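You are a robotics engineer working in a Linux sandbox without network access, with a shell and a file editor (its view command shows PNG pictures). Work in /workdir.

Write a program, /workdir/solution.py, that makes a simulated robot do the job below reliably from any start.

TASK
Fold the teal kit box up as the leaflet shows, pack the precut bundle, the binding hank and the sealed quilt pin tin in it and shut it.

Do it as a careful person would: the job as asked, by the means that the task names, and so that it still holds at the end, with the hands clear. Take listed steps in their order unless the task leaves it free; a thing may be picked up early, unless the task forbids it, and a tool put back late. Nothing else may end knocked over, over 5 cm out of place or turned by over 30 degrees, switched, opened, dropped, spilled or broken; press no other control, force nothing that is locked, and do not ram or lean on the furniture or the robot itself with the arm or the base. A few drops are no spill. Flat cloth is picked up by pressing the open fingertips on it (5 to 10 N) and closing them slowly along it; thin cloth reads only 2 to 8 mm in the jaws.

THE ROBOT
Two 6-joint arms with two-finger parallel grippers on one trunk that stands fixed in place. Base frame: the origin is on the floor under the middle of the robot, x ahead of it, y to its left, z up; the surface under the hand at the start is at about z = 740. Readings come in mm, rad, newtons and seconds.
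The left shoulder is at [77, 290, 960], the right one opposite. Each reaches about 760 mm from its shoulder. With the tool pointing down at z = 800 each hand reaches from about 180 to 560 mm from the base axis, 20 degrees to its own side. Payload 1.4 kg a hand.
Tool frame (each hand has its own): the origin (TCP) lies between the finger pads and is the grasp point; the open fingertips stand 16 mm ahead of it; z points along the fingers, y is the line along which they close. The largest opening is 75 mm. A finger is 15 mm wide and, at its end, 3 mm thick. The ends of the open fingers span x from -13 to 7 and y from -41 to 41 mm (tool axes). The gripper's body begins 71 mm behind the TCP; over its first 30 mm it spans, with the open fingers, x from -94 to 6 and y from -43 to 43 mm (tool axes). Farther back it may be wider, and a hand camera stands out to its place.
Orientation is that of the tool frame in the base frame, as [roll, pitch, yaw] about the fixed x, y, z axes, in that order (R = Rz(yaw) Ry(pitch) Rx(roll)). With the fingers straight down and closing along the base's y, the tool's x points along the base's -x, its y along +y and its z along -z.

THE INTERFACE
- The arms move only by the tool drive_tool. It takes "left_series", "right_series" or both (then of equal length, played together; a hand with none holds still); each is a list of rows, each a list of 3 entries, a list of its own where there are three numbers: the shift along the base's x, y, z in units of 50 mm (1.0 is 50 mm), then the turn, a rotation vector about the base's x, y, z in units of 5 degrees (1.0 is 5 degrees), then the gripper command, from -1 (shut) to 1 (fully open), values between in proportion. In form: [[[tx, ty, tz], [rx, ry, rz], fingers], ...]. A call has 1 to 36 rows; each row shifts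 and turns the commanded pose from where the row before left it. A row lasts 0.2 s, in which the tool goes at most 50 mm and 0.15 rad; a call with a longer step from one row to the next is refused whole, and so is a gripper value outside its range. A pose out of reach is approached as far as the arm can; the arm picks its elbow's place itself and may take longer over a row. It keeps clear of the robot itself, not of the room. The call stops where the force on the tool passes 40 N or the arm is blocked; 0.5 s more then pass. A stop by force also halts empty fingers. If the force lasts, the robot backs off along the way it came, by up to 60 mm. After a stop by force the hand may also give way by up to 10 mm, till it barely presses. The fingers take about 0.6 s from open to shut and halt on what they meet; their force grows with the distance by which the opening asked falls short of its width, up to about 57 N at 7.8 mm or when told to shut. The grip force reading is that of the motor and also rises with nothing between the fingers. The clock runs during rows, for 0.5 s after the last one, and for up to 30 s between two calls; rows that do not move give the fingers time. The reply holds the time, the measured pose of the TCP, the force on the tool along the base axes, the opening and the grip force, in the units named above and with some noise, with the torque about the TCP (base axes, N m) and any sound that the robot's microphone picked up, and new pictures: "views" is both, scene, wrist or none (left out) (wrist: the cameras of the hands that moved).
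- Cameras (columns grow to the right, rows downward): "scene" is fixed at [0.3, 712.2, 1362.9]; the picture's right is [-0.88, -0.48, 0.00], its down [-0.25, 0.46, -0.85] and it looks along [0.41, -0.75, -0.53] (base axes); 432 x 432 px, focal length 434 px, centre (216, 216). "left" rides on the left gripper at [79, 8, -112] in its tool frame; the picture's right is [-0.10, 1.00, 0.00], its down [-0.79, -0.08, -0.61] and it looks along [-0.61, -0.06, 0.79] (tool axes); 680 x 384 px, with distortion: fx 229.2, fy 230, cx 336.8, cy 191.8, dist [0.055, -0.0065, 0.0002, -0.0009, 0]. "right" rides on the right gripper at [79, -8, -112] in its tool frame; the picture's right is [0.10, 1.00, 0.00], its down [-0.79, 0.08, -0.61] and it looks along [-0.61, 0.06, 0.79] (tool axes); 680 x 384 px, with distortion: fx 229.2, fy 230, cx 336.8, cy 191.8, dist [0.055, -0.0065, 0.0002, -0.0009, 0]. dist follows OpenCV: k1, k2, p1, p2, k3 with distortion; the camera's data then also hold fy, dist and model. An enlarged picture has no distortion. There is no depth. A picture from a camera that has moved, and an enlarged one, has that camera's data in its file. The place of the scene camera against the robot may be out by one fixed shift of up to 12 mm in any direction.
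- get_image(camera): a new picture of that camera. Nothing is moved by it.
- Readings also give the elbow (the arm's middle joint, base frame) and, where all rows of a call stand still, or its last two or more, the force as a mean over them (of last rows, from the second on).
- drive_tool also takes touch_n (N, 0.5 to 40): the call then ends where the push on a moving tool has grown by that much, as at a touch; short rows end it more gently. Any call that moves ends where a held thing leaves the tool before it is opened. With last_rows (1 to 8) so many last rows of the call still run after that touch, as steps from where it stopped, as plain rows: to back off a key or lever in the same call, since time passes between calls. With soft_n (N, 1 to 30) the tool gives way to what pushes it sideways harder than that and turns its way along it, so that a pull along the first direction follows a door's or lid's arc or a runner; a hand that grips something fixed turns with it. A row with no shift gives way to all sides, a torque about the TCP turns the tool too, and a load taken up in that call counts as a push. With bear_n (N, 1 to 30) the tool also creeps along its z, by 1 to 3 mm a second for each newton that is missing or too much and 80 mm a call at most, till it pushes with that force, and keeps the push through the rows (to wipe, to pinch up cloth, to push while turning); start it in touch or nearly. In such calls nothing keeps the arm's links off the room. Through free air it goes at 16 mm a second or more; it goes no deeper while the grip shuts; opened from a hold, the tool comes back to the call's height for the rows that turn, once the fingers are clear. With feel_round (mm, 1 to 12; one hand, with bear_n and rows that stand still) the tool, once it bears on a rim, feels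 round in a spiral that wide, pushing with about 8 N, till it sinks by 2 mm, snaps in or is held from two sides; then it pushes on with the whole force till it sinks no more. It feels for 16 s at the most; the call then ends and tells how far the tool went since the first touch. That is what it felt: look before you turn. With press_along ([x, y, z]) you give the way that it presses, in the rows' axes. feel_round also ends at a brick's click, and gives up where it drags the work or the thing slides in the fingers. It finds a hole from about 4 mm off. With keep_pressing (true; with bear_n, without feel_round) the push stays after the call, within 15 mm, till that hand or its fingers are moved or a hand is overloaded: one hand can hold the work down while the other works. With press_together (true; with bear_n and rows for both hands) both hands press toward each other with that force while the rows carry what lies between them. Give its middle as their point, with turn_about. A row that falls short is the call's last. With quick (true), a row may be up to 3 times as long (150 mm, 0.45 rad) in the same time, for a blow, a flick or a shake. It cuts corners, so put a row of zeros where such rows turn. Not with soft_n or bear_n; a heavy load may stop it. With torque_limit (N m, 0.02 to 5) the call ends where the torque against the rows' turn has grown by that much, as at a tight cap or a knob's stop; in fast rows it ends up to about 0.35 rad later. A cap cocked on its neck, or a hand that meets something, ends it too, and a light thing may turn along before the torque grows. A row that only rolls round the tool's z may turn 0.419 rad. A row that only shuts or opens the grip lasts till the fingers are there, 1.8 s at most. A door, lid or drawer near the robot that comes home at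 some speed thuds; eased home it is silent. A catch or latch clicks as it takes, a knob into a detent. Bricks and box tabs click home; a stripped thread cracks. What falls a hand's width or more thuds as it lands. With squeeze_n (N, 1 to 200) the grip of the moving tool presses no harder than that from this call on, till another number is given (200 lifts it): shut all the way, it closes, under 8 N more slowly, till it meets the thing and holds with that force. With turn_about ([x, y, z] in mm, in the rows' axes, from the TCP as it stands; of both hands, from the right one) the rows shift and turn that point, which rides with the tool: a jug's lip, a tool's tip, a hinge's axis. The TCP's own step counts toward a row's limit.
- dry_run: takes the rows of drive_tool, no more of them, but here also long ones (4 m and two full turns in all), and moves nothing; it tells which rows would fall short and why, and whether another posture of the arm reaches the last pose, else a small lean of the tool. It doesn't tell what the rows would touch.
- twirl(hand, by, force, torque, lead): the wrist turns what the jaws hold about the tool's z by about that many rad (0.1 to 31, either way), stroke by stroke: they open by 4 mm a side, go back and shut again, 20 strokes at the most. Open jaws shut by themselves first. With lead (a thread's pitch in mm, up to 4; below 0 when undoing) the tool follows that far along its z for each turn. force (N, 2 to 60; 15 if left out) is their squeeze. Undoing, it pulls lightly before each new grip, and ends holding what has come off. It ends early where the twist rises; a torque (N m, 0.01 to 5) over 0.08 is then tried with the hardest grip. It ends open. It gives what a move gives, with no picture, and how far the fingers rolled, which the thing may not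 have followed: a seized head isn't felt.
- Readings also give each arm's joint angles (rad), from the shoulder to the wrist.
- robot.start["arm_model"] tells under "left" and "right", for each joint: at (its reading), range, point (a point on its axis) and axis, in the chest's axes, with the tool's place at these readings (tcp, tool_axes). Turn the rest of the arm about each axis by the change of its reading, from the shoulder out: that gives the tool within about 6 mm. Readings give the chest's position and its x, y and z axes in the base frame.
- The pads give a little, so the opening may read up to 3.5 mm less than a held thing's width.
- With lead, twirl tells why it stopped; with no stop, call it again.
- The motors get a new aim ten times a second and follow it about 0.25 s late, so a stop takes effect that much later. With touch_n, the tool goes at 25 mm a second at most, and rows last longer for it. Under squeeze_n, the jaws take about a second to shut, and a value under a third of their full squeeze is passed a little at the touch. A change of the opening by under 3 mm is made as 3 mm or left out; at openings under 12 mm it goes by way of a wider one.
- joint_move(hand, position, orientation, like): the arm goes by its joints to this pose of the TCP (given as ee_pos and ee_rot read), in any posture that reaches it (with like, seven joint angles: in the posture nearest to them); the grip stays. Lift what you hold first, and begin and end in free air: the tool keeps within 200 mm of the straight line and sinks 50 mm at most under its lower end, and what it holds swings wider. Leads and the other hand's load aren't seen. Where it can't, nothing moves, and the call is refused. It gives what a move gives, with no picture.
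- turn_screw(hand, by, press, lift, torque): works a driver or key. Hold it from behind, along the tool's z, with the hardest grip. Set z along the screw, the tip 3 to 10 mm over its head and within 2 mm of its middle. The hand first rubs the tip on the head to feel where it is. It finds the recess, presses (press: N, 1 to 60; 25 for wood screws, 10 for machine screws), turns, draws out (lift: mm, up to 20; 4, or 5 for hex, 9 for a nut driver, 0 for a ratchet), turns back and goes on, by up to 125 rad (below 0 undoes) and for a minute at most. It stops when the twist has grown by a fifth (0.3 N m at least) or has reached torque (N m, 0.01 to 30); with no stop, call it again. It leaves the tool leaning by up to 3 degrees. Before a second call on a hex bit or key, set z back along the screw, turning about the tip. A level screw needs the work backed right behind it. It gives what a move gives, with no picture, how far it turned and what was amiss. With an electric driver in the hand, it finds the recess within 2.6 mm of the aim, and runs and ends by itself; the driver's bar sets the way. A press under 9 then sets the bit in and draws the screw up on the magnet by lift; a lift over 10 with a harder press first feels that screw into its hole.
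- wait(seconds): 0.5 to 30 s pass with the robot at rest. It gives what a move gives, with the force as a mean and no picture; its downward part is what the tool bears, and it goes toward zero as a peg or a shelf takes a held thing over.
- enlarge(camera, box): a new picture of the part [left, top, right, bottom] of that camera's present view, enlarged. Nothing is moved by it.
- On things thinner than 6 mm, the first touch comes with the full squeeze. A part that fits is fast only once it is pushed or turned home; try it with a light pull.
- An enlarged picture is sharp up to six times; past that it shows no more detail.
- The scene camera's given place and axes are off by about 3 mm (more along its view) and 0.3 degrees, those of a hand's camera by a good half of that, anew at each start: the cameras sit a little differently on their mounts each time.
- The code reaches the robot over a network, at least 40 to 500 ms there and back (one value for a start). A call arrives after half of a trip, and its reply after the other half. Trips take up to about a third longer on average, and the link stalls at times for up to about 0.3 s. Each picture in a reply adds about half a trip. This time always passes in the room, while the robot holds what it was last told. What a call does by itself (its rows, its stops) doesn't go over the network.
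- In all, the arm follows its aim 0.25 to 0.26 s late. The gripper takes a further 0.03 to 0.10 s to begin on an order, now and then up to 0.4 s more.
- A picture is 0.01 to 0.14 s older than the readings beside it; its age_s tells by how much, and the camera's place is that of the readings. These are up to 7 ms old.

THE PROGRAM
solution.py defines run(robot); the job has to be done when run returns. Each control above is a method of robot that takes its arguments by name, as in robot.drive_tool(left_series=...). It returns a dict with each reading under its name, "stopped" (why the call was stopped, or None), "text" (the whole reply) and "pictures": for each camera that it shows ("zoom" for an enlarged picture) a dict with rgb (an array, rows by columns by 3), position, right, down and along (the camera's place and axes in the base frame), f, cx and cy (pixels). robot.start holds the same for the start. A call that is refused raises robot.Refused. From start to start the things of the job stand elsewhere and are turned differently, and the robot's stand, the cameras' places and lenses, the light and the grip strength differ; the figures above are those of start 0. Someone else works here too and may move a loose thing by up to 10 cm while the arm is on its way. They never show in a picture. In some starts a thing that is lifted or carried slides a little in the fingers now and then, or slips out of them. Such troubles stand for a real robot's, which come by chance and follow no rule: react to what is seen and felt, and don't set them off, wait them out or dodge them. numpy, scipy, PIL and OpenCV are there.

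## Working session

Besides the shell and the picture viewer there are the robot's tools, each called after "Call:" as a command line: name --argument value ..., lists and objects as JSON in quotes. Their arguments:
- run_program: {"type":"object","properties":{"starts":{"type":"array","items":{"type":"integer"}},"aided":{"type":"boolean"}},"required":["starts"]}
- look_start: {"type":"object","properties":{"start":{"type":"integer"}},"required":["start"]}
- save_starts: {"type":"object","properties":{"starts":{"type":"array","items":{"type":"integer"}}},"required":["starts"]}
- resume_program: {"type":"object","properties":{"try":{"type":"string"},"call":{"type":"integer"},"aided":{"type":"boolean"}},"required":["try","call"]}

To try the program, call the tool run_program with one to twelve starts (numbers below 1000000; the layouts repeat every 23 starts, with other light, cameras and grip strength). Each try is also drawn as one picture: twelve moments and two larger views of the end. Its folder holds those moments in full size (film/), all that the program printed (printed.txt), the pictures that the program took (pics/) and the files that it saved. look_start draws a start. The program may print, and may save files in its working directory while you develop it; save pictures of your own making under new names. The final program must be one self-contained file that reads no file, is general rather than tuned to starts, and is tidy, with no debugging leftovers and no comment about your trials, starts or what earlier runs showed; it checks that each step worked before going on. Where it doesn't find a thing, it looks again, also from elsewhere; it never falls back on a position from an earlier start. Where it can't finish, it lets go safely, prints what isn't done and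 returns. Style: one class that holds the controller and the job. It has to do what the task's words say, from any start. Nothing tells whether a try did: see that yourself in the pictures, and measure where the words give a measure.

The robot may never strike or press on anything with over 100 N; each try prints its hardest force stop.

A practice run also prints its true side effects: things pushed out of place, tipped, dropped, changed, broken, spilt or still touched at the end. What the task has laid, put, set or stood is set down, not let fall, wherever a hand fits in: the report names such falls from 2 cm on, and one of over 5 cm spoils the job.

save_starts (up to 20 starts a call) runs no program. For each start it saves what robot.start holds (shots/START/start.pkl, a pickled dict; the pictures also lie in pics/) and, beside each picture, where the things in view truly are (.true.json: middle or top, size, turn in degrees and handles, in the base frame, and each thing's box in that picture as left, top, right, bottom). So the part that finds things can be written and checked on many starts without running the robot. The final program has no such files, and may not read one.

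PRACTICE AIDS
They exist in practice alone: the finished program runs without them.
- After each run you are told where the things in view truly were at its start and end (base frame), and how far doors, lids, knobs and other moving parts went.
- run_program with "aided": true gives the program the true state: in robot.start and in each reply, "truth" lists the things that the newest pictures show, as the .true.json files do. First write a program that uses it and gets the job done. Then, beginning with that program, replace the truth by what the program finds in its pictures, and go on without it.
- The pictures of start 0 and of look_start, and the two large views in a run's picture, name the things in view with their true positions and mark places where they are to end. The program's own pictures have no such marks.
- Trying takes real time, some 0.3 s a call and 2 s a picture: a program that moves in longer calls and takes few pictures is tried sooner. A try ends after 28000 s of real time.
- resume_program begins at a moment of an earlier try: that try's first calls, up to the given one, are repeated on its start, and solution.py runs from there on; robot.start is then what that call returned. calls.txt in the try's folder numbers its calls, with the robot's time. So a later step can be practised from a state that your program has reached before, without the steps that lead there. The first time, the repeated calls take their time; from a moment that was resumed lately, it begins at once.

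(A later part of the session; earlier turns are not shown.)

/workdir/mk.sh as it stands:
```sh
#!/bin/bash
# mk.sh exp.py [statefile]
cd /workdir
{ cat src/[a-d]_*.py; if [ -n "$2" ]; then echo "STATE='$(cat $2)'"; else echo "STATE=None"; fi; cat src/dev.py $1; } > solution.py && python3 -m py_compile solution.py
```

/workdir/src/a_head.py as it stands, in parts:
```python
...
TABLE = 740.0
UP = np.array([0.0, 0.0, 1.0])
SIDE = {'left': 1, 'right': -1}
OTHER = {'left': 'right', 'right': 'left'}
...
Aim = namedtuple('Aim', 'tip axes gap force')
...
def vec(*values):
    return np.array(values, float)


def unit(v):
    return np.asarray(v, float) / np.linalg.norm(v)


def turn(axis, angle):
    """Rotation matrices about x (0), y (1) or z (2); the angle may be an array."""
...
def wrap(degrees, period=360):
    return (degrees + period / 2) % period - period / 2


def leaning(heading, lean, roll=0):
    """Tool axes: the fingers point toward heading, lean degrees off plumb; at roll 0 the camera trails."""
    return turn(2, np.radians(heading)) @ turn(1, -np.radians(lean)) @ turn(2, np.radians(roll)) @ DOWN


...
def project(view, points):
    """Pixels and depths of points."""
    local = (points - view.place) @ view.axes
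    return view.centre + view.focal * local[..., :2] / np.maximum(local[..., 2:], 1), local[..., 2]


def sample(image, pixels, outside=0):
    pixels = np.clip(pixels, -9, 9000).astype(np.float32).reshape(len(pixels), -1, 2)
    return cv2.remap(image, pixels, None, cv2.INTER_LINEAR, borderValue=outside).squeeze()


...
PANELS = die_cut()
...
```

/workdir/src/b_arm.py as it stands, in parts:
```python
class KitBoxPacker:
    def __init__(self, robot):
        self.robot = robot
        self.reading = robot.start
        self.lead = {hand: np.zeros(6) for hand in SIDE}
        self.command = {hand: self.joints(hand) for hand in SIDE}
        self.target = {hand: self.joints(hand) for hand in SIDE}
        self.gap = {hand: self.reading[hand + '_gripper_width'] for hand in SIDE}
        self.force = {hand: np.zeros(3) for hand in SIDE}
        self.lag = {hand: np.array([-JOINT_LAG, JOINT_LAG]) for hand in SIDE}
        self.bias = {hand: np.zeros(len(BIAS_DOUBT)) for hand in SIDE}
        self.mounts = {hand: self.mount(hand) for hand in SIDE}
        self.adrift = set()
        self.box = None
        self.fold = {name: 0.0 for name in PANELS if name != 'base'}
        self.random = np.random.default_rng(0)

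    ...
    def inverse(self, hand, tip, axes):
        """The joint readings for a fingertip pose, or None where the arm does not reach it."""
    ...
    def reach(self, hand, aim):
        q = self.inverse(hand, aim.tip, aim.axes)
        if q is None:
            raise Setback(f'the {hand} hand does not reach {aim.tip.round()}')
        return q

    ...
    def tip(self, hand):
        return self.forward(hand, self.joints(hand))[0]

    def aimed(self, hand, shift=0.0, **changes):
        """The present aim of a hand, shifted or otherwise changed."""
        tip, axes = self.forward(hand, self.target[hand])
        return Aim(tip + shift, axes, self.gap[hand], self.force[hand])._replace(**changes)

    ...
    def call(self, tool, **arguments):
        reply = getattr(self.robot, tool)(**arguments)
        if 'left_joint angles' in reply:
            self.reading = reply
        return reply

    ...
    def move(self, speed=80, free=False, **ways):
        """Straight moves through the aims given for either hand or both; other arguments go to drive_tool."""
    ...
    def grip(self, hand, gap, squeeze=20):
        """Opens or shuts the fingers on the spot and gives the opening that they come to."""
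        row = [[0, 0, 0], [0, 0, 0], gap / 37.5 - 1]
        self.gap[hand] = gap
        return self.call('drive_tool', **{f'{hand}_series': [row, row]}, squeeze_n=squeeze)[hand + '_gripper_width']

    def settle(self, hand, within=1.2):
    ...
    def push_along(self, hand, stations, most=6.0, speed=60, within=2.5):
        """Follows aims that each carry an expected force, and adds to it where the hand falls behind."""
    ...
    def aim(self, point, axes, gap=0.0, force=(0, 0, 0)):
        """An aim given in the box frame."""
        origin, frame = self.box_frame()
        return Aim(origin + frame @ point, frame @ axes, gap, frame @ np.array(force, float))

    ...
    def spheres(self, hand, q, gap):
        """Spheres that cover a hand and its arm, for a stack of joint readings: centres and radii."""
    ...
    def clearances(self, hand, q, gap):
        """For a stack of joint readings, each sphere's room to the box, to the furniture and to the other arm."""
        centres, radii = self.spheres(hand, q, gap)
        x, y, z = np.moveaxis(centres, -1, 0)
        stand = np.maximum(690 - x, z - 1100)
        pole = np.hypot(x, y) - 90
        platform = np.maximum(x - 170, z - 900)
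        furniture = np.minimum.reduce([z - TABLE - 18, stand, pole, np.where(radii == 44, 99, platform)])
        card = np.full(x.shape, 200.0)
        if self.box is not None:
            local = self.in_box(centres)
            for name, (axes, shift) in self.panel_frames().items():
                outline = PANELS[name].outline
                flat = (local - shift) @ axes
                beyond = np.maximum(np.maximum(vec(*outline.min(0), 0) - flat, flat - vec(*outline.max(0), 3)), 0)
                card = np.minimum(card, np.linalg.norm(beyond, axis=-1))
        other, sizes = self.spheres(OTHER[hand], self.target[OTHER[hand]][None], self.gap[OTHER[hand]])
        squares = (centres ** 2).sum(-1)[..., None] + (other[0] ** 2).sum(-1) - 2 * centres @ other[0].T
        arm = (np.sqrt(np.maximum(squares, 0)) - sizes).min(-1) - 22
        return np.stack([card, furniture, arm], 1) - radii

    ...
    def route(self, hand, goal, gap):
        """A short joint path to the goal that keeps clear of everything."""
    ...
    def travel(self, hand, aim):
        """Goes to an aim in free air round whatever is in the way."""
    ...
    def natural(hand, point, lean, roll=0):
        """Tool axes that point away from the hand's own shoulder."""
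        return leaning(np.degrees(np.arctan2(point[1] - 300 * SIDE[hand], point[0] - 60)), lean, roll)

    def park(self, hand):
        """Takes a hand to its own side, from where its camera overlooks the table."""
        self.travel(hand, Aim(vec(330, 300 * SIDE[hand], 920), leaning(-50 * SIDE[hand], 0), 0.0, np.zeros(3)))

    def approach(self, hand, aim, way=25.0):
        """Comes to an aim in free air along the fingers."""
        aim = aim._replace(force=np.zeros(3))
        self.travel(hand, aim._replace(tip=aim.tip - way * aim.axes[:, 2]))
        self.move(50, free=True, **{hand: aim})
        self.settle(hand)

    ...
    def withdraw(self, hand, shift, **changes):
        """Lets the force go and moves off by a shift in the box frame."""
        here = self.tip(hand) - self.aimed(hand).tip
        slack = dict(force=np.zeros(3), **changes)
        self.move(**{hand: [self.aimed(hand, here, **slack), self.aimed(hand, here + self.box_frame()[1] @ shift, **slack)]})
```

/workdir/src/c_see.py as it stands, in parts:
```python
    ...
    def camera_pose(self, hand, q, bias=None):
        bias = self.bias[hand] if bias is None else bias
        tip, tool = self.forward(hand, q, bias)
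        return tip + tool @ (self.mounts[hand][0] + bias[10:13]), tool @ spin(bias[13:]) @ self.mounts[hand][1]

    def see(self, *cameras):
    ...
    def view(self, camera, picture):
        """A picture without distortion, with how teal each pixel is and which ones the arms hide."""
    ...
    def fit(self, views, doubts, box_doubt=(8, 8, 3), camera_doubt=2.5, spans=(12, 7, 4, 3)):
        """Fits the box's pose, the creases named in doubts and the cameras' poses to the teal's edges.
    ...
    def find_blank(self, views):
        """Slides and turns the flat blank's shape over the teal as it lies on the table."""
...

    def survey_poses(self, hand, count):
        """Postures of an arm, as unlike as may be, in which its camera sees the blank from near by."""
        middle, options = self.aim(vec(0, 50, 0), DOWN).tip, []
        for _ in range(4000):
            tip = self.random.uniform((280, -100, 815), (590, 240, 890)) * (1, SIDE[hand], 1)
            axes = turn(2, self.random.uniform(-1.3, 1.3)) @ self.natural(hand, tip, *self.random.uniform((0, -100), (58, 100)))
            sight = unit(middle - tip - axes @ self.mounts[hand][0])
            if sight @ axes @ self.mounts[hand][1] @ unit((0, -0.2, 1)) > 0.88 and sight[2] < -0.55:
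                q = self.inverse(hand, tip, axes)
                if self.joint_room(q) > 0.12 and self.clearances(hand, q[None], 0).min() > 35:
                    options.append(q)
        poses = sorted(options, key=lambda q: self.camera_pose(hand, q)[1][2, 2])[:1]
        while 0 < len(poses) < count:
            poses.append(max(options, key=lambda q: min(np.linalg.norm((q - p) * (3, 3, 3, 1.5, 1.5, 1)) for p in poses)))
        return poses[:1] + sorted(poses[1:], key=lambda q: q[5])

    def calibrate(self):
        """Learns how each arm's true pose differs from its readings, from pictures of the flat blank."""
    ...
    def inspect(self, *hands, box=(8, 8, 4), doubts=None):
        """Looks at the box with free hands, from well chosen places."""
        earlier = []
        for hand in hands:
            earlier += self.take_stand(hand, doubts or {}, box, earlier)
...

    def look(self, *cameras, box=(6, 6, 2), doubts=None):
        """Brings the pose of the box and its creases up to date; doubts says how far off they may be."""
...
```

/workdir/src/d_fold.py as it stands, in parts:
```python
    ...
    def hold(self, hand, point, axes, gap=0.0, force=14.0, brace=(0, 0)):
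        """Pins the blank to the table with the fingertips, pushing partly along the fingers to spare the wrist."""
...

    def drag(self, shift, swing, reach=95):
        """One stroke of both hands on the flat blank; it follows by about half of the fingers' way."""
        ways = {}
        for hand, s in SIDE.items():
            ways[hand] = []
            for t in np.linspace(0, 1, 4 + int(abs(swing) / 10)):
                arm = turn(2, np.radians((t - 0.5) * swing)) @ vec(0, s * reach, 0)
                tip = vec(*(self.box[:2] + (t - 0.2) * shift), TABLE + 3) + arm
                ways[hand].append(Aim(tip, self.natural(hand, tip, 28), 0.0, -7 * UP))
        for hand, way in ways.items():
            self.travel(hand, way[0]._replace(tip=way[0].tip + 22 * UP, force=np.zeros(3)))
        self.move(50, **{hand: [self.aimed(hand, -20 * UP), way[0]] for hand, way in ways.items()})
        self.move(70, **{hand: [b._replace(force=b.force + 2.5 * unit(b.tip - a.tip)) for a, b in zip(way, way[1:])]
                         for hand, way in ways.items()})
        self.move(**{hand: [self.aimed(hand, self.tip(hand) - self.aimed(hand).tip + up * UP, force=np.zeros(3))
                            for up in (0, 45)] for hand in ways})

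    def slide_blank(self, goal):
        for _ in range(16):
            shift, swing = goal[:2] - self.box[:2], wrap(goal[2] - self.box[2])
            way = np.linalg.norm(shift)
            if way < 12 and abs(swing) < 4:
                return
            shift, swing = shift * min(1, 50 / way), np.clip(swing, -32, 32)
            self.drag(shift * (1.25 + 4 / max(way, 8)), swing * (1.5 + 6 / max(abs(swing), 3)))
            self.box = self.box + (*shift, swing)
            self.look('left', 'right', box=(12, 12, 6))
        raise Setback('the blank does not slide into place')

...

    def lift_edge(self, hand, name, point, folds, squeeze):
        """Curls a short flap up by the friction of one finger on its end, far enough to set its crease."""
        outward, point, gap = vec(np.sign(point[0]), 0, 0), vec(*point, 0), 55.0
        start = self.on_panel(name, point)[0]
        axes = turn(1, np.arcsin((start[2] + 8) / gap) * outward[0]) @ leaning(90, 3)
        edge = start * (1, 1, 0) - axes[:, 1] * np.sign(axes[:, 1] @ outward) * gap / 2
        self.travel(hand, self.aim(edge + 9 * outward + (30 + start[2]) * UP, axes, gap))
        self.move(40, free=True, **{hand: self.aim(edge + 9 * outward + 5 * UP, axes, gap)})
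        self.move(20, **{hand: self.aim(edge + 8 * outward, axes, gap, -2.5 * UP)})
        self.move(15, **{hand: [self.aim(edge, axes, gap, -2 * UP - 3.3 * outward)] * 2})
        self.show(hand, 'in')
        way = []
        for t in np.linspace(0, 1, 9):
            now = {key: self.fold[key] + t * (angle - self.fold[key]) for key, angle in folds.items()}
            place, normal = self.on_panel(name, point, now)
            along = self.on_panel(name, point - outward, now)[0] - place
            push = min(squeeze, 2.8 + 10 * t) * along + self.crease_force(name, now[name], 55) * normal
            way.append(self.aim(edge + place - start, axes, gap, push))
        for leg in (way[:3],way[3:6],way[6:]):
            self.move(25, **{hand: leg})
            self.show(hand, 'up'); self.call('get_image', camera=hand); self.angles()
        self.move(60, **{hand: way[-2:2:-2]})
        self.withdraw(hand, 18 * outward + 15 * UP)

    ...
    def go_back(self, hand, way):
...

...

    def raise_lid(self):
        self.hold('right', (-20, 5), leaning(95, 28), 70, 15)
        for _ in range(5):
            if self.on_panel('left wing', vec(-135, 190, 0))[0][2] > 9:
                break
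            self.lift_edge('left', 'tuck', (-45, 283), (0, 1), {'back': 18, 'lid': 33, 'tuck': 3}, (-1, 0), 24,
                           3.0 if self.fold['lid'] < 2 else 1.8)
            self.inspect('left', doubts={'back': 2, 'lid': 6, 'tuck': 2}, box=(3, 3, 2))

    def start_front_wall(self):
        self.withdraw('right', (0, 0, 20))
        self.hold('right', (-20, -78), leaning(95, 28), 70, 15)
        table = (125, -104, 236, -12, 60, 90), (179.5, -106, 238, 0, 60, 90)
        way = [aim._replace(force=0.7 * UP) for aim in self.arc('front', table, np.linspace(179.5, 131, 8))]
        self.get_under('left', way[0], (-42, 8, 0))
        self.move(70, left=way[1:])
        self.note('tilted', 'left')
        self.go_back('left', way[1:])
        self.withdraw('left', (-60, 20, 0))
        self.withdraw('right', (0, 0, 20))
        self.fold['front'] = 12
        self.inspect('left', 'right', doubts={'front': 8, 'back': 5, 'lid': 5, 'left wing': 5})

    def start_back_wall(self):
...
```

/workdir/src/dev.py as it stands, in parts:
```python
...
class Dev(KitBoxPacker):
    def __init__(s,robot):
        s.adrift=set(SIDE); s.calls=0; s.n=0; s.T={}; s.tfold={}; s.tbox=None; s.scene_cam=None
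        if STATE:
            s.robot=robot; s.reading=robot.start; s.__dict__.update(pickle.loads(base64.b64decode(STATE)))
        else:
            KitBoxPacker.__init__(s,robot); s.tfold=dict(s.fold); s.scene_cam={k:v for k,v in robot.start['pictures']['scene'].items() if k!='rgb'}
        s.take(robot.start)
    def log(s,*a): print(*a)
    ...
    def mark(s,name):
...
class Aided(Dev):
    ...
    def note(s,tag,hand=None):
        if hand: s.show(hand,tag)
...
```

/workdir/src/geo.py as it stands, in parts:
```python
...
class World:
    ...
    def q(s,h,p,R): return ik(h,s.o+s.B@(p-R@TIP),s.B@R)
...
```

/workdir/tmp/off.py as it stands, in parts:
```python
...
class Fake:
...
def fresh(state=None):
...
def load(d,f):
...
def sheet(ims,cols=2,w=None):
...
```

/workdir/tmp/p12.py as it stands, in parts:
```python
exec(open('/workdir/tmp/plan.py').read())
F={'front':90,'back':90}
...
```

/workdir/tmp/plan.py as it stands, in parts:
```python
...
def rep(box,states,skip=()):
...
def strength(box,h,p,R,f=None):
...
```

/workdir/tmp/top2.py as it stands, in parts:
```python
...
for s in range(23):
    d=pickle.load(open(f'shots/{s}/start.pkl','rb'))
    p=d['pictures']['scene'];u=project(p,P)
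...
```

View /workdir/tmp/a.png

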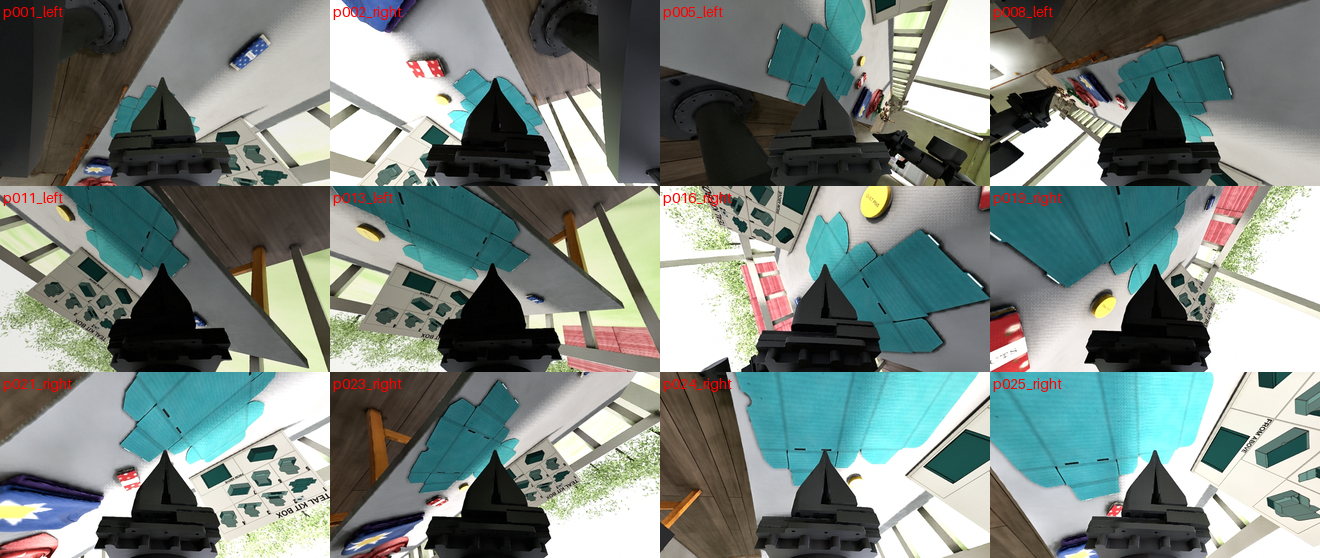

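```bash
cd /workdir && cat > tmp/q1.py <<'E'
exec(open('/workdir/tmp/off.py').read())
d=fresh('runs/026_start19/state_cal.txt'); ims=[]
for f in ('p001_left','p002_right','p005_left','p024_right'):
    D=pickle.load(open(f'runs/026_start19/{f}.pkl','rb')); d.reading=D['reading']; v=d.view(D['cam'],D['pic'])
    im=(255*(v.rgb/255.)**.5).astype('u1')
    for x,z,c in ((170,900,(255,0,0)),(170,860,(255,255,0)),(170,820,(0,255,0)),(170,740,(0,255,255)),(280,740,(255,0,255)),(330,740,(0,0,255))):
        for y in range(-400,401,20):
            u,dep=project(v,vec(x,y,z))
            if dep>20: cv2.circle(im,tuple(u.astype(int).tolist()),2,c,-1)
    ims.append(im)
sheet(ims,2)
E
python3 tmp/q1.py; python3 -c "
import json
for s in range(23):
    T=json.load(open(f'/workdir/shots/{s}/pics/000_scene.true.json')) if 1 else 0
    if s==0: print([t['name'] for t in (T if isinstance(T,list) else T['things'])])
    break
" 2>&1 | tail -2; ls shots/0 shots/0/pics
```

```text
['teal kit box', 'precut bundle', 'teal kit box inside', 'binding hank', 'sealed quilt pin tin', 'teal kit box right front ear', 'teal kit box left front ear', 'teal kit box front wall', 'teal kit box left inner wall', 'teal kit box left wall top', 'teal kit box left outer wall', 'teal kit box right outer wall', 'teal kit box right wall top', 'teal kit box right inner wall', 'teal kit box left back ear', 'teal kit box right back ear']
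shots/0:
pics
start.pkl

shots/0/pics:
000_left.json
000_left.png
000_left.true.json
000_right.json
000_right.png
000_right.true.json
000_scene.json
000_scene.png
000_scene.true.json
```

View /workdir/tmp/a.png

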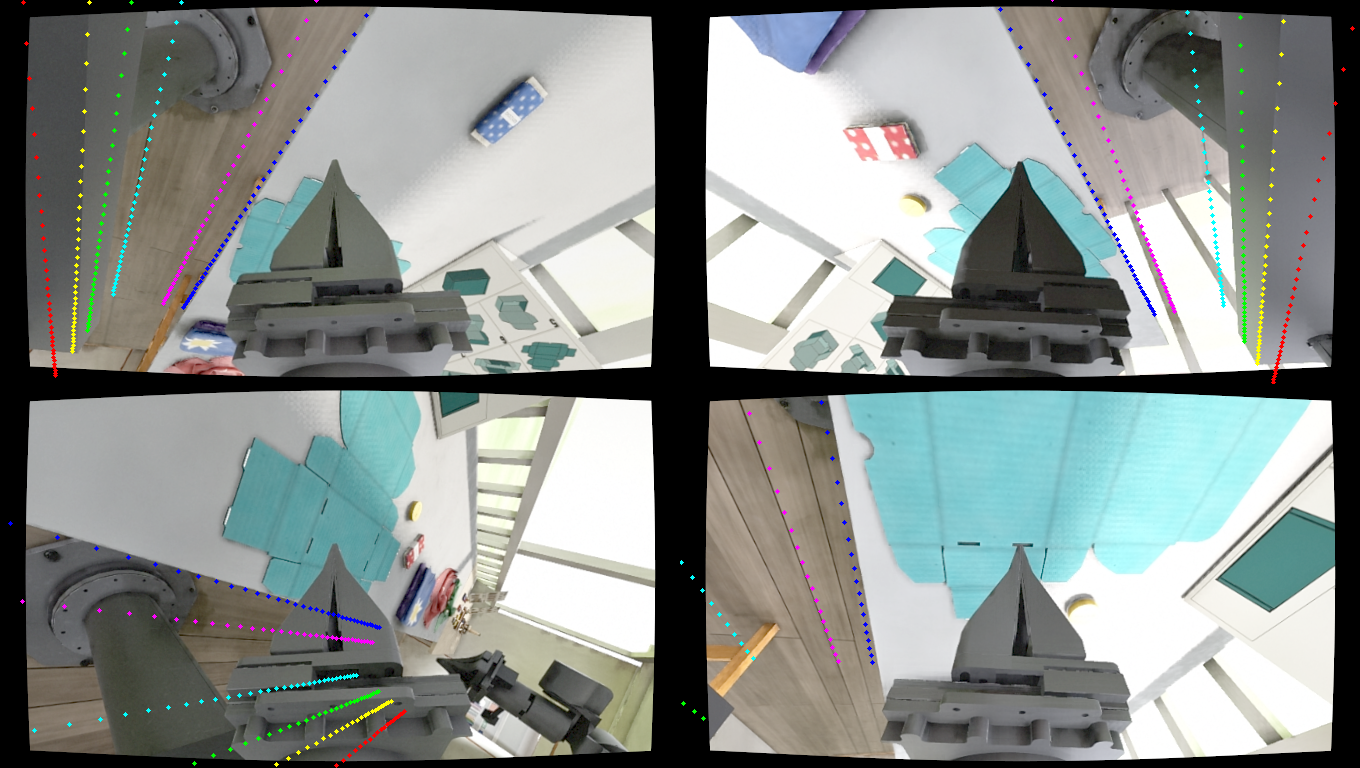

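```bash
cd /workdir && cat > tmp/q2.py <<'E'
exec(open('/workdir/tmp/off.py').read())
import json
def edge(d,views):
    xs=np.arange(190,380.); grid=np.stack(np.meshgrid(xs,np.arange(-380,500,8.),TABLE+0.),-1)[:,:,0]; steps=0
    for view in views:
        pixel,depth=project(view,grid)
        ok=(sample(view.hidden,pixel,1)==0)&(depth>30)&(sample(view.teal,pixel)<.15)
        shade=np.log(sample(view.rgb,pixel)+12.)
        steps=steps+(np.minimum(np.linalg.norm(shade[:,6:]-shade[:,:-6],axis=-1),1.5)*(ok[:,6:]&ok[:,:-6])).sum(0)
    return xs[3:-3][steps.argmax()],steps
for s in range(23):
    Fake.start=pickle.load(open(f'shots/{s}/start.pkl','rb')); d=fresh()
    V={c:d.view(c,p) for c,p in Fake.start['pictures'].items()}
    T={t['name']:t for c in V for t in json.load(open(f'shots/{s}/pics/000_{c}.true.json'))}
    if s==0: print(T['precut bundle'])
    print(s,[edge(d,[v])[0] for v in V.values()],*[(np.int_(T[n]['centre'][:2]).tolist(),int(T[n]['yaw'])) if n in T else None for n in('teal kit box','precut bundle','sealed quilt pin tin','binding hank')])
E
python3 tmp/q2.py
```

```text
Traceback (most recent call last):
  File "/workdir/tmp/q2.py", line 14, in <module>
    T={t['name']:t for c in V for t in json.load(open(f'shots/{s}/pics/000_{c}.true.json'))}
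       ~^^^^^^^^
TypeError: string indices must be integers, not 'str'
```

```bash
cd /workdir && sed -i "s/true.json'))}/true.json'))['things']}/" tmp/q2.py && python3 tmp/q2.py
```

```text
{'name': 'precut bundle', 'centre': [696.0, -241.0, 749.0], 'size': [55.0, 96.0, 17.0], 'yaw': 114.0, 'tilt': 0, 'foot_top_z': [740.0, 757.0]}
0 [np.float64(343.0), np.float64(324.0), np.float64(332.0)] ([469, -41], -78) ([696, -241], 114) ([349, -256], 41) ([536, 334], -50)
1 [np.float64(224.0), np.float64(238.0), np.float64(325.0)] ([333, -12], -104) ([353, -318], 8) ([505, -233], 179) ([355, 470], 179)
2 [np.float64(232.0), np.float64(245.0), np.float64(216.0)] ([470, -6], 171) ([428, -388], -169) ([564, -302], -106) ([381, 271], 124)
3 [np.float64(336.0), np.float64(340.0), np.float64(322.0)] ([492, -56], -29) ([455, -296], -27) ([573, -385], 86) ([398, 295], 54)
4 [np.float64(224.0), np.float64(234.0), np.float64(296.0)] ([378, -37], -101) ([504, -330], -103) ([341, -346], 68) ([532, 245], 167)
5 [np.float64(279.0), np.float64(268.0), np.float64(266.0)] ([494, -114], 47) ([437, -497], -69) ([553, -367], 127) ([392, 183], -110)
6 [np.float64(325.0), np.float64(333.0), np.float64(315.0)] ([556, -23], 128) ([513, -376], 61) ([407, -305], -92) ([514, 280], -102)
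7 [np.float64(233.0), np.float64(253.0), np.float64(220.0)] ([374, -50], -73) ([403, -444], 0) ([470, -321], 67) ([399, 366], -159)
8 [np.float64(285.0), np.float64(275.0), np.float64(279.0)] ([428, -149], -54) ([400, -429], 41) ([599, -393], -46) ([415, 269], -146)
9 [np.float64(288.0), np.float64(258.0), np.float64(287.0)] ([433, 20], -77) ([584, -229], 41) ([329, -187], -178) ([368, 390], 42)
10 [np.float64(234.0), np.float64(222.0), np.float64(216.0)] ([395, -17], -10) ([414, -349], -56) ([596, -189], 88) ([334, 365], 35)
11 [np.float64(277.0), np.float64(273.0), np.float64(276.0)] ([453, 14], -39) ([403, -265], -13) ([544, -280], -140) ([419, 354], -94)
12 [np.float64(279.0), np.float64(208.0), np.float64(267.0)] ([442, -181], -71) ([381, -439], 145) ([665, -326], -13) ([444, 306], -136)
13 [np.float64(323.0), np.float64(336.0), np.float64(325.0)] ([494, 54], -36) ([598, -246], -160) ([472, -220], -107) ([461, 381], 121)
14 [np.float64(282.0), np.float64(280.0), np.float64(284.0)] ([500, 75], 89) ([365, -275], 124) ([606, -156], 17) ([410, 415], -68)
15 [np.float64(221.0), np.float64(310.0), np.float64(228.0)] ([357, -57], -82) ([336, -371], 165) ([425, -336], -11) ([320, 260], -139)
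16 [np.float64(283.0), np.float64(286.0), np.float64(286.0)] ([426, -43], -122) ([462, -337], -164) ([647, -335], -80) ([414, 366], 138)
17 [np.float64(232.0), np.float64(232.0), np.float64(226.0)] ([351, 81], -112) ([540, -211], -17) ([334, -304], -49) ([369, 431], 140)
18 [np.float64(285.0), np.float64(283.0), np.float64(281.0)] ([405, -23], -66) ([337, -279], -69) ([489, -305], -166) ([467, 264], -67)
19 [np.float64(322.0), np.float64(305.0), np.float64(310.0)] ([463, -45], -81) ([567, -341], 65) ([630, -224], -167) ([555, 411], -178)
20 [np.float64(281.0), np.float64(284.0), np.float64(270.0)] ([362, 67], -93) ([404, -324], -148) ([565, -218], 159) ([421, 372], -14)
21 [np.float64(275.0), np.float64(272.0), np.float64(271.0)] ([434, -104], -74) ([433, -404], -16) ([650, -379], 25) ([558, 278], 111)
22 [np.float64(286.0), np.float64(271.0), np.float64(256.0)] ([440, -160], -67) ([583, -505], 73) ([321, -343], -175) ([456, 231], 158)
```

```bash
cd /workdir && cat > tmp/p14.py <<'E'
exec(open('/workdir/tmp/plan.py').read())
for yaw,cy in ((-90,-10),(-75,-10),(-75,-40)):
  for edge in (222,342):
    fr=turn(2,np.radians(yaw))[:2,:2]; press=vec(-40,-105)
    box=(edge-38-(fr@press)[0],cy,yaw); print(np.round(box), 'min x',min((p.outline@fr.T)[:,0].min() for p in PANELS.values())+box[0])
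    def arc(a): return ('left',vec(-106,59+120*np.cos(np.radians(a)),1.5+120*np.sin(np.radians(a))),leaning(10,58,90),0)
    u=('left',vec(-150,185,4),leaning(10,58,90),0)
    for R in (leaning(90-yaw+0,10,0),leaning(80-yaw,15,0),leaning(100-yaw,20,0)):
        rep(box,[({},('right',vec(*press,3),R,0),u)]); d.box=np.array(box); a=d.aim(vec(*press,3),R); q=d.inverse('right',a.tip,a.axes)
        if q is not None: C,r=d.spheres('right',q[None],0); print('     platform',(np.maximum(C[0,:,0]-170,C[0,:,2]-900)-r)[r!=44].min().round())
    R=leaning(60-yaw,25,0)
    rep(box,[({'back':a},('right',vec(0,15,3),R,60),arc(a)) for a in (1,40)]); print(strength(box,'right',vec(0,15,3),R))
E
python3 tmp/p14.py
```

```text
[289. -10. -90.] min x 172.5
r [ -40. -105.    3.] m=1.08 c=55 front[  6   2 -16] t=60 a=-10 | l [-150.  185.    4.] m=0.55 c=48 left inner[  94   21 -113] t=6 a=28 gap=128
     platform -33.0
r [ -40. -105.    3.] m=0.97 c=52 front[  6   2 -16] t=58 a=-10 | l [-150.  185.    4.] m=0.55 c=48 left inner[  94   21 -113] t=6 a=28 gap=143
     platform -34.0
r [ -40. -105.    3.] m=0.89 c=49 front[  6   2 -16] t=56 a=-10 | l [-150.  185.    4.] m=0.55 c=48 left inner[  94   21 -113] t=6 a=28 gap=161
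     platform -41.0
r [ 0. 15.  3.] m=0.88 c=45 base[  6  34 -16] t=52 a=63 | l [-106.  179.    4.] m=0.58 c=5 left wing[ -2   7 -16] t=5 a=28 gap=122
r [ 0. 15.  3.] m=0.88 c=45 base[  6  34 -16] t=52 a=63 | l [-106.  151.   79.] m=0.59 c=-23 left wing[-24   0 -29] t=80 a=63 gap=98
31.388208859711924
[409. -10. -90.] min x 292.5
r [ -40. -105.    3.] m=0.96 c=55 front[  6   2 -16] t=60 a=63 | l [-150.  185.    4.] m=-1.00 c=48 left inner[  94   21 -113] t=6 a=99 
     platform 87.0
r [ -40. -105.    3.] m=1.11 c=52 front[  6   2 -16] t=58 a=63 | l [-150.  185.    4.] m=-1.00 c=48 left inner[  94   21 -113] t=6 a=99 
     platform 85.0
r [ -40. -105.    3.] m=1.14 c=49 front[  6   2 -16] t=56 a=63 | l [-150.  185.    4.] m=-1.00 c=48 left inner[  94   21 -113] t=6 a=99 
     platform 79.0
r [ 0. 15.  3.] m=1.06 c=45 base[  6  34 -16] t=52 a=63 | l [-106.  179.    4.] m=0.07 c=5 left wing[ -2   7 -16] t=5 a=-9 gap=122
r [ 0. 15.  3.] m=1.06 c=45 base[  6  34 -16] t=52 a=63 | l [-106.  151.   79.] m=0.44 c=-23 left wing[-24   0 -29] t=80 a=19 gap=98
24.899519880173603
[296. -10. -75.] min x 154.7439256354317
r [ -40. -105.    3.] m=0.95 c=55 front[  6   2 -16] t=60 a=-10 | l [-150.  185.    4.] m=0.60 c=48 left inner[  94   21 -113] t=6 a=28 gap=170
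     platform -33.0
r [ -40. -105.    3.] m=0.85 c=52 front[  6   2 -16] t=58 a=-10 | l [-150.  185.    4.] m=0.60 c=48 left inner[  94   21 -113] t=6 a=28 gap=179
     platform -34.0
r [ -40. -105.    3.] m=0.77 c=49 front[  6   2 -16] t=56 a=-10 | l [-150.  185.    4.] m=0.60 c=48 left inner[  94   21 -113] t=6 a=28 gap=188
     platform -41.0
r [ 0. 15.  3.] m=0.92 c=45 base[  6  34 -16] t=52 a=63 | l [-106.  179.    4.] m=0.66 c=5 left wing[ -2   7 -16] t=5 a=28 gap=117
r [ 0. 15.  3.] m=0.92 c=45 base[  6  34 -16] t=52 a=63 | l [-106.  151.   79.] m=0.68 c=-23 left wing[-24   0 -29] t=80 a=63 gap=105
30.745299565802302
[416. -10. -75.] min x 274.7439256354317
r [ -40. -105.    3.] m=1.02 c=55 front[  6   2 -16] t=60 a=63 | l [-150.  185.    4.] m=0.61 c=48 left inner[  94   21 -113] t=6 a=28 gap=170
     platform 87.0
r [ -40. -105.    3.] m=1.16 c=52 front[  6   2 -16] t=58 a=63 | l [-150.  185.    4.] m=0.61 c=48 left inner[  94   21 -113] t=6 a=28 gap=179
     platform 85.0
r [ -40. -105.    3.] m=1.11 c=49 front[  6   2 -16] t=56 a=63 | l [-150.  185.    4.] m=0.61 c=48 left inner[  94   21 -113] t=6 a=28 gap=188
     platform 79.0
r [ 0. 15.  3.] m=1.01 c=45 base[  6  34 -16] t=52 a=63 | l [-106.  179.    4.] m=0.66 c=5 left wing[ -2   7 -16] t=5 a=28 gap=117
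r [ 0. 15.  3.] m=1.01 c=45 base[  6  34 -16] t=52 a=63 | l [-106.  151.   79.] m=0.67 c=-23 left wing[-24   0 -29] t=80 a=63 gap=105
24.476240521935075
[296. -40. -75.] min x 154.7439256354317
r [ -40. -105.    3.] m=0.82 c=55 front[  6   2 -16] t=60 a=-10 | l [-150.  185.    4.] m=0.64 c=48 left inner[  94   21 -113] t=6 a=28 gap=170
     platform -33.0
r [ -40. -105.    3.] m=0.72 c=52 front[  6   2 -16] t=58 a=-10 | l [-150.  185.    4.] m=0.64 c=48 left inner[  94   21 -113] t=6 a=28 gap=179
     platform -34.0
r [ -40. -105.    3.] m=0.66 c=49 front[  6   2 -16] t=56 a=-10 | l [-150.  185.    4.] m=0.64 c=48 left inner[  94   21 -113] t=6 a=28 gap=188
     platform -41.0
r [ 0. 15.  3.] m=0.82 c=45 base[  6  34 -16] t=52 a=63 | l [-106.  179.    4.] m=0.71 c=5 left wing[ -2   7 -16] t=5 a=28 gap=117
r [ 0. 15.  3.] m=0.82 c=45 base[  6  34 -16] t=52 a=63 | l [-106.  151.   79.] m=0.73 c=-23 left wing[-24   0 -29] t=80 a=63 gap=105
32.85515120332192
[416. -40. -75.] min x 274.7439256354317
r [ -40. -105.    3.] m=1.07 c=55 front[  6   2 -16] t=60 a=63 | l [-150.  185.    4.] m=0.65 c=48 left inner[  94   21 -113] t=6 a=28 gap=170
     platform 87.0
r [ -40. -105.    3.] m=1.05 c=52 front[  6   2 -16] t=58 a=63 | l [-150.  185.    4.] m=0.65 c=48 left inner[  94   21 -113] t=6 a=28 gap=179
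     platform 84.0
r [ -40. -105.    3.] m=1.01 c=49 front[  6   2 -16] t=56 a=63 | l [-150.  185.    4.] m=0.65 c=48 left inner[  94   21 -113] t=6 a=28 gap=188
     platform 79.0
r [ 0. 15.  3.] m=1.11 c=45 base[  6  34 -16] t=52 a=63 | l [-106.  179.    4.] m=0.70 c=5 left wing[ -2   7 -16] t=5 a=28 gap=117
r [ 0. 15.  3.] m=1.11 c=45 base[  6  34 -16] t=52 a=63 | l [-106.  151.   79.] m=0.71 c=-23 left wing[-24   0 -29] t=80 a=63 gap=105
25.51501326091923
```

```bash
cd /workdir && cat > tmp/q3.py <<'E'
exec(open('/workdir/tmp/off.py').read())
d=fresh('runs/026_start19/state_cal.txt'); c=[]
for f in sorted(glob.glob('runs/0[2-7]*/p*_[lr]*.pkl')):
    D=pickle.load(open(f,'rb'))
    if 'q' not in D: continue
    p,A=d.camera_pose(D['cam'],D['q'][D['cam']]); s=unit(vec(170,0,830)-p)@A
    c.append((s[2]-.5*max(0,s[1]),f,p.round()))
c.sort(key=lambda x:-x[0]); print(len(c)); ims=[]; used=[]
for s,f,p in c:
    if any(np.linalg.norm(p-u)<60 for u in used): continue
    used.append(p); print(round(s,2),f,p)
    D=pickle.load(open(f,'rb')); d.reading=D['reading']; v=d.view(D['cam'],D['pic'])
    im=(255*(v.rgb/255.)**.45).astype('u1')
    for x,z,col in ((170,900,(255,0,0)),(170,860,(255,255,0)),(170,820,(0,255,0)),(130,860,(0,255,255))):
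        for y in range(-400,401,25):
            u,dep=project(v,vec(x,y,z))
            if dep>20: cv2.circle(im,tuple(u.astype(int).tolist()),1,col,-1)
    ims.append(im)
    if len(ims)==4: break
sheet(ims,2)
E
python3 tmp/q3.py
```

```text
303
0.85 runs/065_start19/p127_left.pkl [418. 326. 938.]
0.83 runs/024_start19/p029_left.pkl [258. 204. 910.]
0.78 runs/036_start19/p059_right.pkl [ 421. -334.  960.]
0.75 runs/024_start19/p092_right.pkl [ 285. -288.  956.]
```

View /workdir/tmp/a.png

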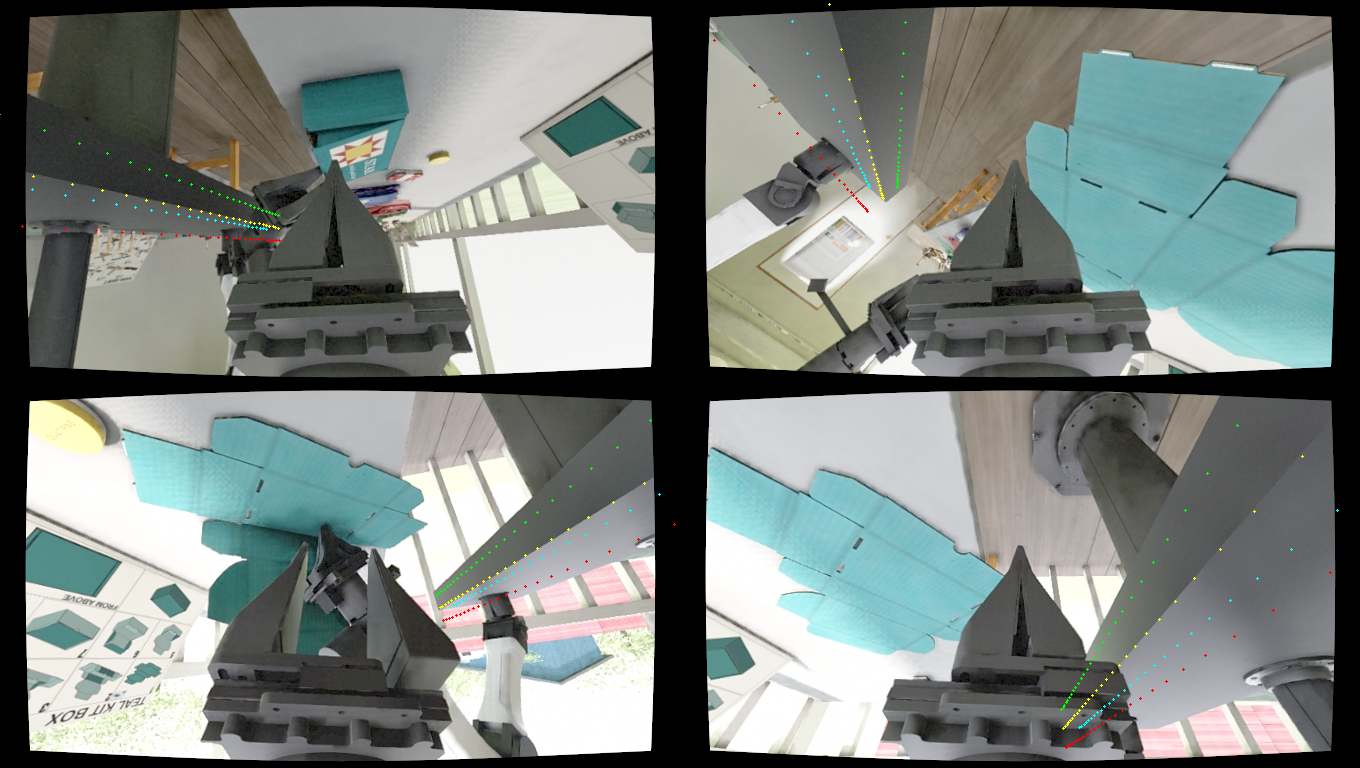

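```bash
cd /workdir && python3 - <<'E'
import re
p='src/d_fold.py'; s=open(p).read()
a=s.index('    def lift_edge('); b=s.index('    def arc(')
s=s[:a]+s[b:]
a=s.index('    def raise_lid('); b=s.index('    def start_front_wall(')
s=s[:a]+'''    def raise_lid(self):
        """Rocks the flat blank over the table's edge, gets under the lid as it rises and bends it up a little."""
        self.slide_blank(vec(self.table_edge + 80, -25, -80), (9, 25, 6))
        spot, tool = vec(-35, -108, 3), leaning(260, 35, -90)
        overhang = self.table_edge - self.aim(spot, tool).tip[0]
        way = self.arc('back', ((1, -106, 120, 8, 58, 90), (90, -106, 130, 0, 58, 90)), np.linspace(1, 33, 4), -0.2)
        self.approach('left', self.aim(vec(-160, 185, 6), leaning(8, 58, 90)))
        self.approach('right', self.aim(spot + 10 * UP, tool), 0)
        self.push_along('right', [self.aim(spot - 0.14 * overhang * UP, tool, 0.0, -1.5 * UP)], 4, 20, 1)
        self.note('rocked %.0f' % overhang, 'right')
        self.move(50, left=way[0]._replace(tip=way[0].tip + 2 * UP, force=np.zeros(3)))
        self.withdraw('right', (0, 0, 30))
        self.note('under', 'left')
        self.hold('right', (0, 15), leaning(140, 20), 60, 15)
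        self.push_along('left', way[1:], within=4)
        self.note('bent', 'left')
        self.go_back('left', way[1:])
        self.withdraw('left', (-60, 10, 0))
        self.withdraw('right', (0, 0, 30))
        self.fold['back'] = 9
        self.inspect('left', doubts={'back': 5, 'lid': 4})

'''+s[b:]
s=s.replace("ways[hand].append(Aim(tip, self.natural(hand, tip, 28), 0.0, -7 * UP))","ways[hand].append(Aim(tip, self.plumb(hand, tip), 0.0, -7 * UP))")
s=s.replace('''    def slide_blank(self, goal):
        for _ in range(16):
            shift, swing = goal[:2] - self.box[:2], wrap(goal[2] - self.box[2])
            way = np.linalg.norm(shift)
            if way < 12 and abs(swing) < 4:
                return
''','''    def slide_blank(self, goal, within=(10, 10, 4)):
        for _ in range(16):
            shift, swing = goal[:2] - self.box[:2], wrap(goal[2] - self.box[2])
            way = np.linalg.norm(shift)
            if (np.abs([*shift, swing]) < within).all():
                return
''')
open(p,'w').write(s)
p='src/b_arm.py'; s=open(p).read()
s=s.replace("platform = np.maximum(x - 170, z - 900)","platform = np.maximum(x - 170, z - 870)")
s=s.replace('''    def park(self, hand):''','''    def plumb(self, hand, point, roll=0):
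        """Tool axes that are about as upright as the reach allows."""
        far = np.hypot(point[0] - 60, point[1] - 300 * SIDE[hand])
        return self.natural(hand, point, np.interp(far, (320, 480, 600, 700), (8, 22, 38, 58)), roll)

    def park(self, hand):''')
s=s.replace("        self.box = None\n","        self.box = None\n        self.table_edge = None\n",1)
open(p,'w').write(s)
p='src/c_see.py'; s=open(p).read()
s=s.replace('''    def survey_poses(''','''    def find_table_edge(self, views):
        """The table's front edge runs along y; it is where the pictures change most from one x to the next."""
        xs, change = np.arange(190.0, 390), 0
        grid = np.stack(np.meshgrid(xs, np.arange(-380.0, 500, 8), TABLE), -1)[:, :, 0]
        for view in views:
            pixel, depth = project(view, grid)
            plain = (sample(view.hidden, pixel, 1) == 0) & (depth > 30) & (sample(view.teal, pixel) < 0.15)
            shade = np.log(sample(view.rgb, pixel) + 12.0)
            steps = np.minimum(np.linalg.norm(shade[:, 6:] - shade[:, :-6], axis=-1), 1.5)
            change = change + (steps * (plain[:, 6:] & plain[:, :-6])).sum(0)
        self.table_edge = xs[3 + np.argmax(change)]

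    def survey_poses(''')
open(p,'w').write(s)
E
cat > src/e1.py <<'E'
def run(robot):
    global TRACE, ORACLE; TRACE=True; ORACLE=False
    d=Aided(robot); t0=time.time()
    d.find_blank([d.view(c,p) for c,p in robot.start['pictures'].items()])
    for h in SIDE: d.park(h)
    views=d.see('left','right','scene'); d.find_blank(views)
    d.box=d.fit(views[2:],{},(10,10,4),0.1)[0]
    d.calibrate(); views=d.look('left','right'); d.find_table_edge(views); print('edge',d.table_edge); d.mark('cal'); print(time.time()-t0)
    d.raise_lid(); d.mark('lid')
    d.slide_blank(vec(456,-25,-30)); d.mark('pose'); print(time.time()-t0)
E
cat > src/e2.py <<'E'
def run(robot):
    d=Aided(robot)
    for e in (220,285,342):
        d.table_edge=e; d.fold['back']=0; d.box=vec(e+120,-20,-70); d.raise_lid(); d.slide_blank(vec(456,-25,-30)); print(e)
E
./mk.sh src/e2.py runs/026_start19/state_cal.txt && python3 dry.py; ./mk.sh src/e1.py
```

```text
    drag 835 right 10 [ 72. -91.   3.] room 0.84 [ -1.  55. -12.]
    drag 837 left 5 [-92.   6.  48.] room 0.95 [ -1.  55. -11.]
    drag 837 right 5 [ 72. -91.  48.] room 0.84 [ -1.  55. -11.]
    drag 833 left 37 [-78.  45.  25.] room 0.51 [  4.  55. -70.]
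    drag 833 right 34 [ 74. -70.  25.] room 0.73 [  1.  44. -62.]
    drag 835 left 16 [-82.  22.   3.] room 1.06 [ -1.  55. -18.]
    drag 835 right 16 [100.  78.   3.] room 0.77 [ -4.  55. -25.]
220
    approach 508 right 28 [ -35. -108.   13.] room 0.06 [ 7. 55. 90.]
    withdraw 519 right 3 [ -35. -108.   28.] room 0.06 [-5. 51. 34.]
    hold 819 right 30 [-0. 15. 22.] room 0.04 [16. 55. 53.]
    drag 833 left 34 [-78.  44.  25.] room 0.52 [ -1.  47. -63.]
    drag 833 right 17 [ 74. -70.  25.] room 0.83 [ 21.  55. -51.]
    drag 835 left 16 [-82.  23.   3.] room 1.10 [-1. 55. -4.]
    drag 835 right 16 [100.  79.   3.] room 0.98 [-4. 55. -4.]
285
Traceback (most recent call last):
  File "/workdir/dry.py", line 14, in <module>
    G['run'](R()); print('dry ok')
    ~~~~~~~~^^^^^
  File "solution.py", line 1273, in run
    d.table_edge=e; d.fold['back']=0; d.box=vec(e+120,-20,-70); d.raise_lid(); d.slide_blank(vec(456,-25,-30)); print(e)
                                                                ~~~~~~~~~~~^^
  File "solution.py", line 894, in raise_lid
    self.approach('right', self.aim(spot + 10 * UP, tool), 0)
    ~~~~~~~~~~~~~^^^^^^^^^^^^^^^^^^^^^^^^^^^^^^^^^^^^^^^^^^^^
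  File "solution.py", line 508, in approach
    self.travel(hand, aim._replace(tip=aim.tip - way * aim.axes[:, 2]))
    ~~~~~~~~~~~^^^^^^^^^^^^^^^^^^^^^^^^^^^^^^^^^^^^^^^^^^^^^^^^^^^^^^^^
  File "solution.py", line 476, in travel
    path = self.route(hand, self.reach(hand, aim), max(aim.gap, self.gap[hand]))
                            ~~~~~~~~~~^^^^^^^^^^^
  File "solution.py", line 216, in reach
    raise Setback(f'the {hand} hand does not reach {aim.tip.round()}')
x.Setback: the right hand does not reach [310.  -9. 753.]
```

```bash
cd /workdir && python3 - <<'E'
p='src/d_fold.py'; s=open(p).read()
s=s.replace("self.plumb(hand, tip), 0.0, -7 * UP))","self.steep(hand, tip, 28), 0.0, -7 * UP))")
s=s.replace('''        ways = {}
        for hand, s in SIDE.items():''','''        ways, middle = {}, np.maximum(self.box[:2], (350, -np.inf))
        for hand, s in SIDE.items():''').replace("tip = vec(*(self.box[:2] + (t - 0.2) * shift)","tip = vec(*(middle + (t - 0.2) * shift)")
s=s.replace("spot, tool = vec(-35, -108, 3), leaning(260, 35, -90)","spot, tool = vec(-35, -108, 3), leaning(260, np.interp(self.table_edge, (220, 300), (33, 0)), -100)")
s=s.replace("leaning(140, 20), 60, 15)","leaning(135, 24), 60, 15)")
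open(p,'w').write(s)
p='src/b_arm.py'; s=open(p).read()
a=s.index('    def plumb('); b=s.index('    def park(')
s=s[:a]+'''    def steep(self, hand, point, least=0, roll=0):
        """Tool axes that are about as upright as the reach allows."""
        far = np.hypot(point[0] - 60, point[1] - 300 * SIDE[hand])
        return self.natural(hand, point, max(least, np.interp(far, (330, 480, 600, 700), (0, 16, 38, 60))), roll)

'''+s[b:]
open(p,'w').write(s)
E
./mk.sh src/e2.py runs/026_start19/state_cal.txt && python3 dry.py; ./mk.sh src/e1.py
```

```text
    drag 833 left 32 [-69.  94.  25.] room 0.52 [ 14.  55. -31.]
    drag 833 right 23 [ 82. -20.  25.] room 0.53 [ 15.  54. -19.]
220
    drag 833 left 34 [-78.  44.  25.] room 0.49 [  4.  49. -51.]
    drag 833 right 29 [ 74. -70.  25.] room 0.58 [ 11.  55. -44.]
285
    withdraw 519 left 5 [-166.  188.   26.] room 0.29 [18. -2. 95.]
    drag 833 left 35 [-77.  48.  25.] room 0.30 [  5.  -0. -48.]
    drag 833 right 30 [ 74. -66.  25.] room 0.81 [  7.  55. -39.]
342
dry ok
solution.py:846: RuntimeWarning: divide by zero encountered in scalar divide
  shift, swing = shift * min(1, 50 / way), np.clip(swing, -32, 32)
```

```bash
cd /workdir && python3 - <<'E'
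p='src/d_fold.py'; s=open(p).read()
a=s.index('    def drag('); b=s.index('    def slide_blank(')
s=s[:a]+'''    def drag(self, shift, swing):
        """One stroke of both hands on the flat blank; it follows by some two thirds of the fingers' way."""
        middle = np.maximum(self.box[:2], (350, -np.inf))

        def at(hand, t, height=3.0, force=0.0, turned=1):
            arm = turn(2, np.radians((t - 0.5) * swing * turned)) @ vec(0, 100 * SIDE[hand], 0)
            tip = vec(*(middle + (t - 0.2) * shift), TABLE + height) + arm
            return Aim(tip, self.steep(hand, tip, 28), 0.0, -force * UP)

        for hand in SIDE:
            if np.linalg.norm(at(hand, 0, 50, turned=0).tip - self.aimed(hand).tip) > 70:
                self.travel(hand, at(hand, 0, 50, turned=0))
        self.move(120, free=True, **{hand: at(hand, 0, 22) for hand in SIDE})
        self.move(50, **{hand: [at(hand, 0, 5), at(hand, 0, force=7)] for hand in SIDE})
        ways = {hand: [at(hand, t, force=7) for t in np.linspace(0, 1, 4 + int(abs(swing) / 10))] for hand in SIDE}
        self.move(70, **{hand: [b._replace(force=b.force + 2.5 * unit(b.tip - a.tip)) for a, b in zip(way, way[1:])]
                         for hand, way in ways.items()})
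        slack = {hand: self.aimed(hand, self.tip(hand) - self.aimed(hand).tip, force=np.zeros(3)) for hand in SIDE}
        self.move(120, **{hand: [aim, aim._replace(tip=aim.tip + 25 * UP), at(hand, 0.9, 50, turned=0)] for hand, aim in slack.items()})

'''+s[b:]
s=s.replace("shift * min(1, 50 / way)","shift * 50 / max(way, 50)")
open(p,'w').write(s)
p='src/b_arm.py'; s=open(p).read()
s=s.replace('''        path = self.route(hand, self.reach(hand, aim), max(aim.gap, self.gap[hand]))
''','''        goal, other = self.reach(hand, aim), OTHER[hand]
        if self.clearances(hand, goal[None], aim.gap)[0, 2].min() < 0 and not (self.force[other].any() or other in self.gripping):
            self.park(other)
        path = self.route(hand, goal, max(aim.gap, self.gap[hand]))
''')
s=s.replace("        self.adrift = set()\n","        self.adrift, self.gripping = set(), set()\n")
s=s.replace('''        self.gap[hand] = gap
        return self.call(''','''        self.gap[hand] = gap
        (self.gripping.discard if gap else self.gripping.add)(hand)
        return self.call(''')
open(p,'w').write(s)
p='src/dev.py'; s=open(p).read()
s=s.replace("s.adrift=set(SIDE);","s.adrift=set(SIDE); s.gripping=set();")
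open(p,'w').write(s)
E
./mk.sh src/e2.py runs/026_start19/state_cal.txt && python3 dry.py; ./mk.sh src/e1.py
```

```text
220
285
    withdraw 523 left 5 [-166.  188.   26.] room 0.29 [18. -2. 95.]
    drag 838 left 34 [-100.    8.   50.] room 0.30 [ 33.  -1. 218.]
342
dry ok
```

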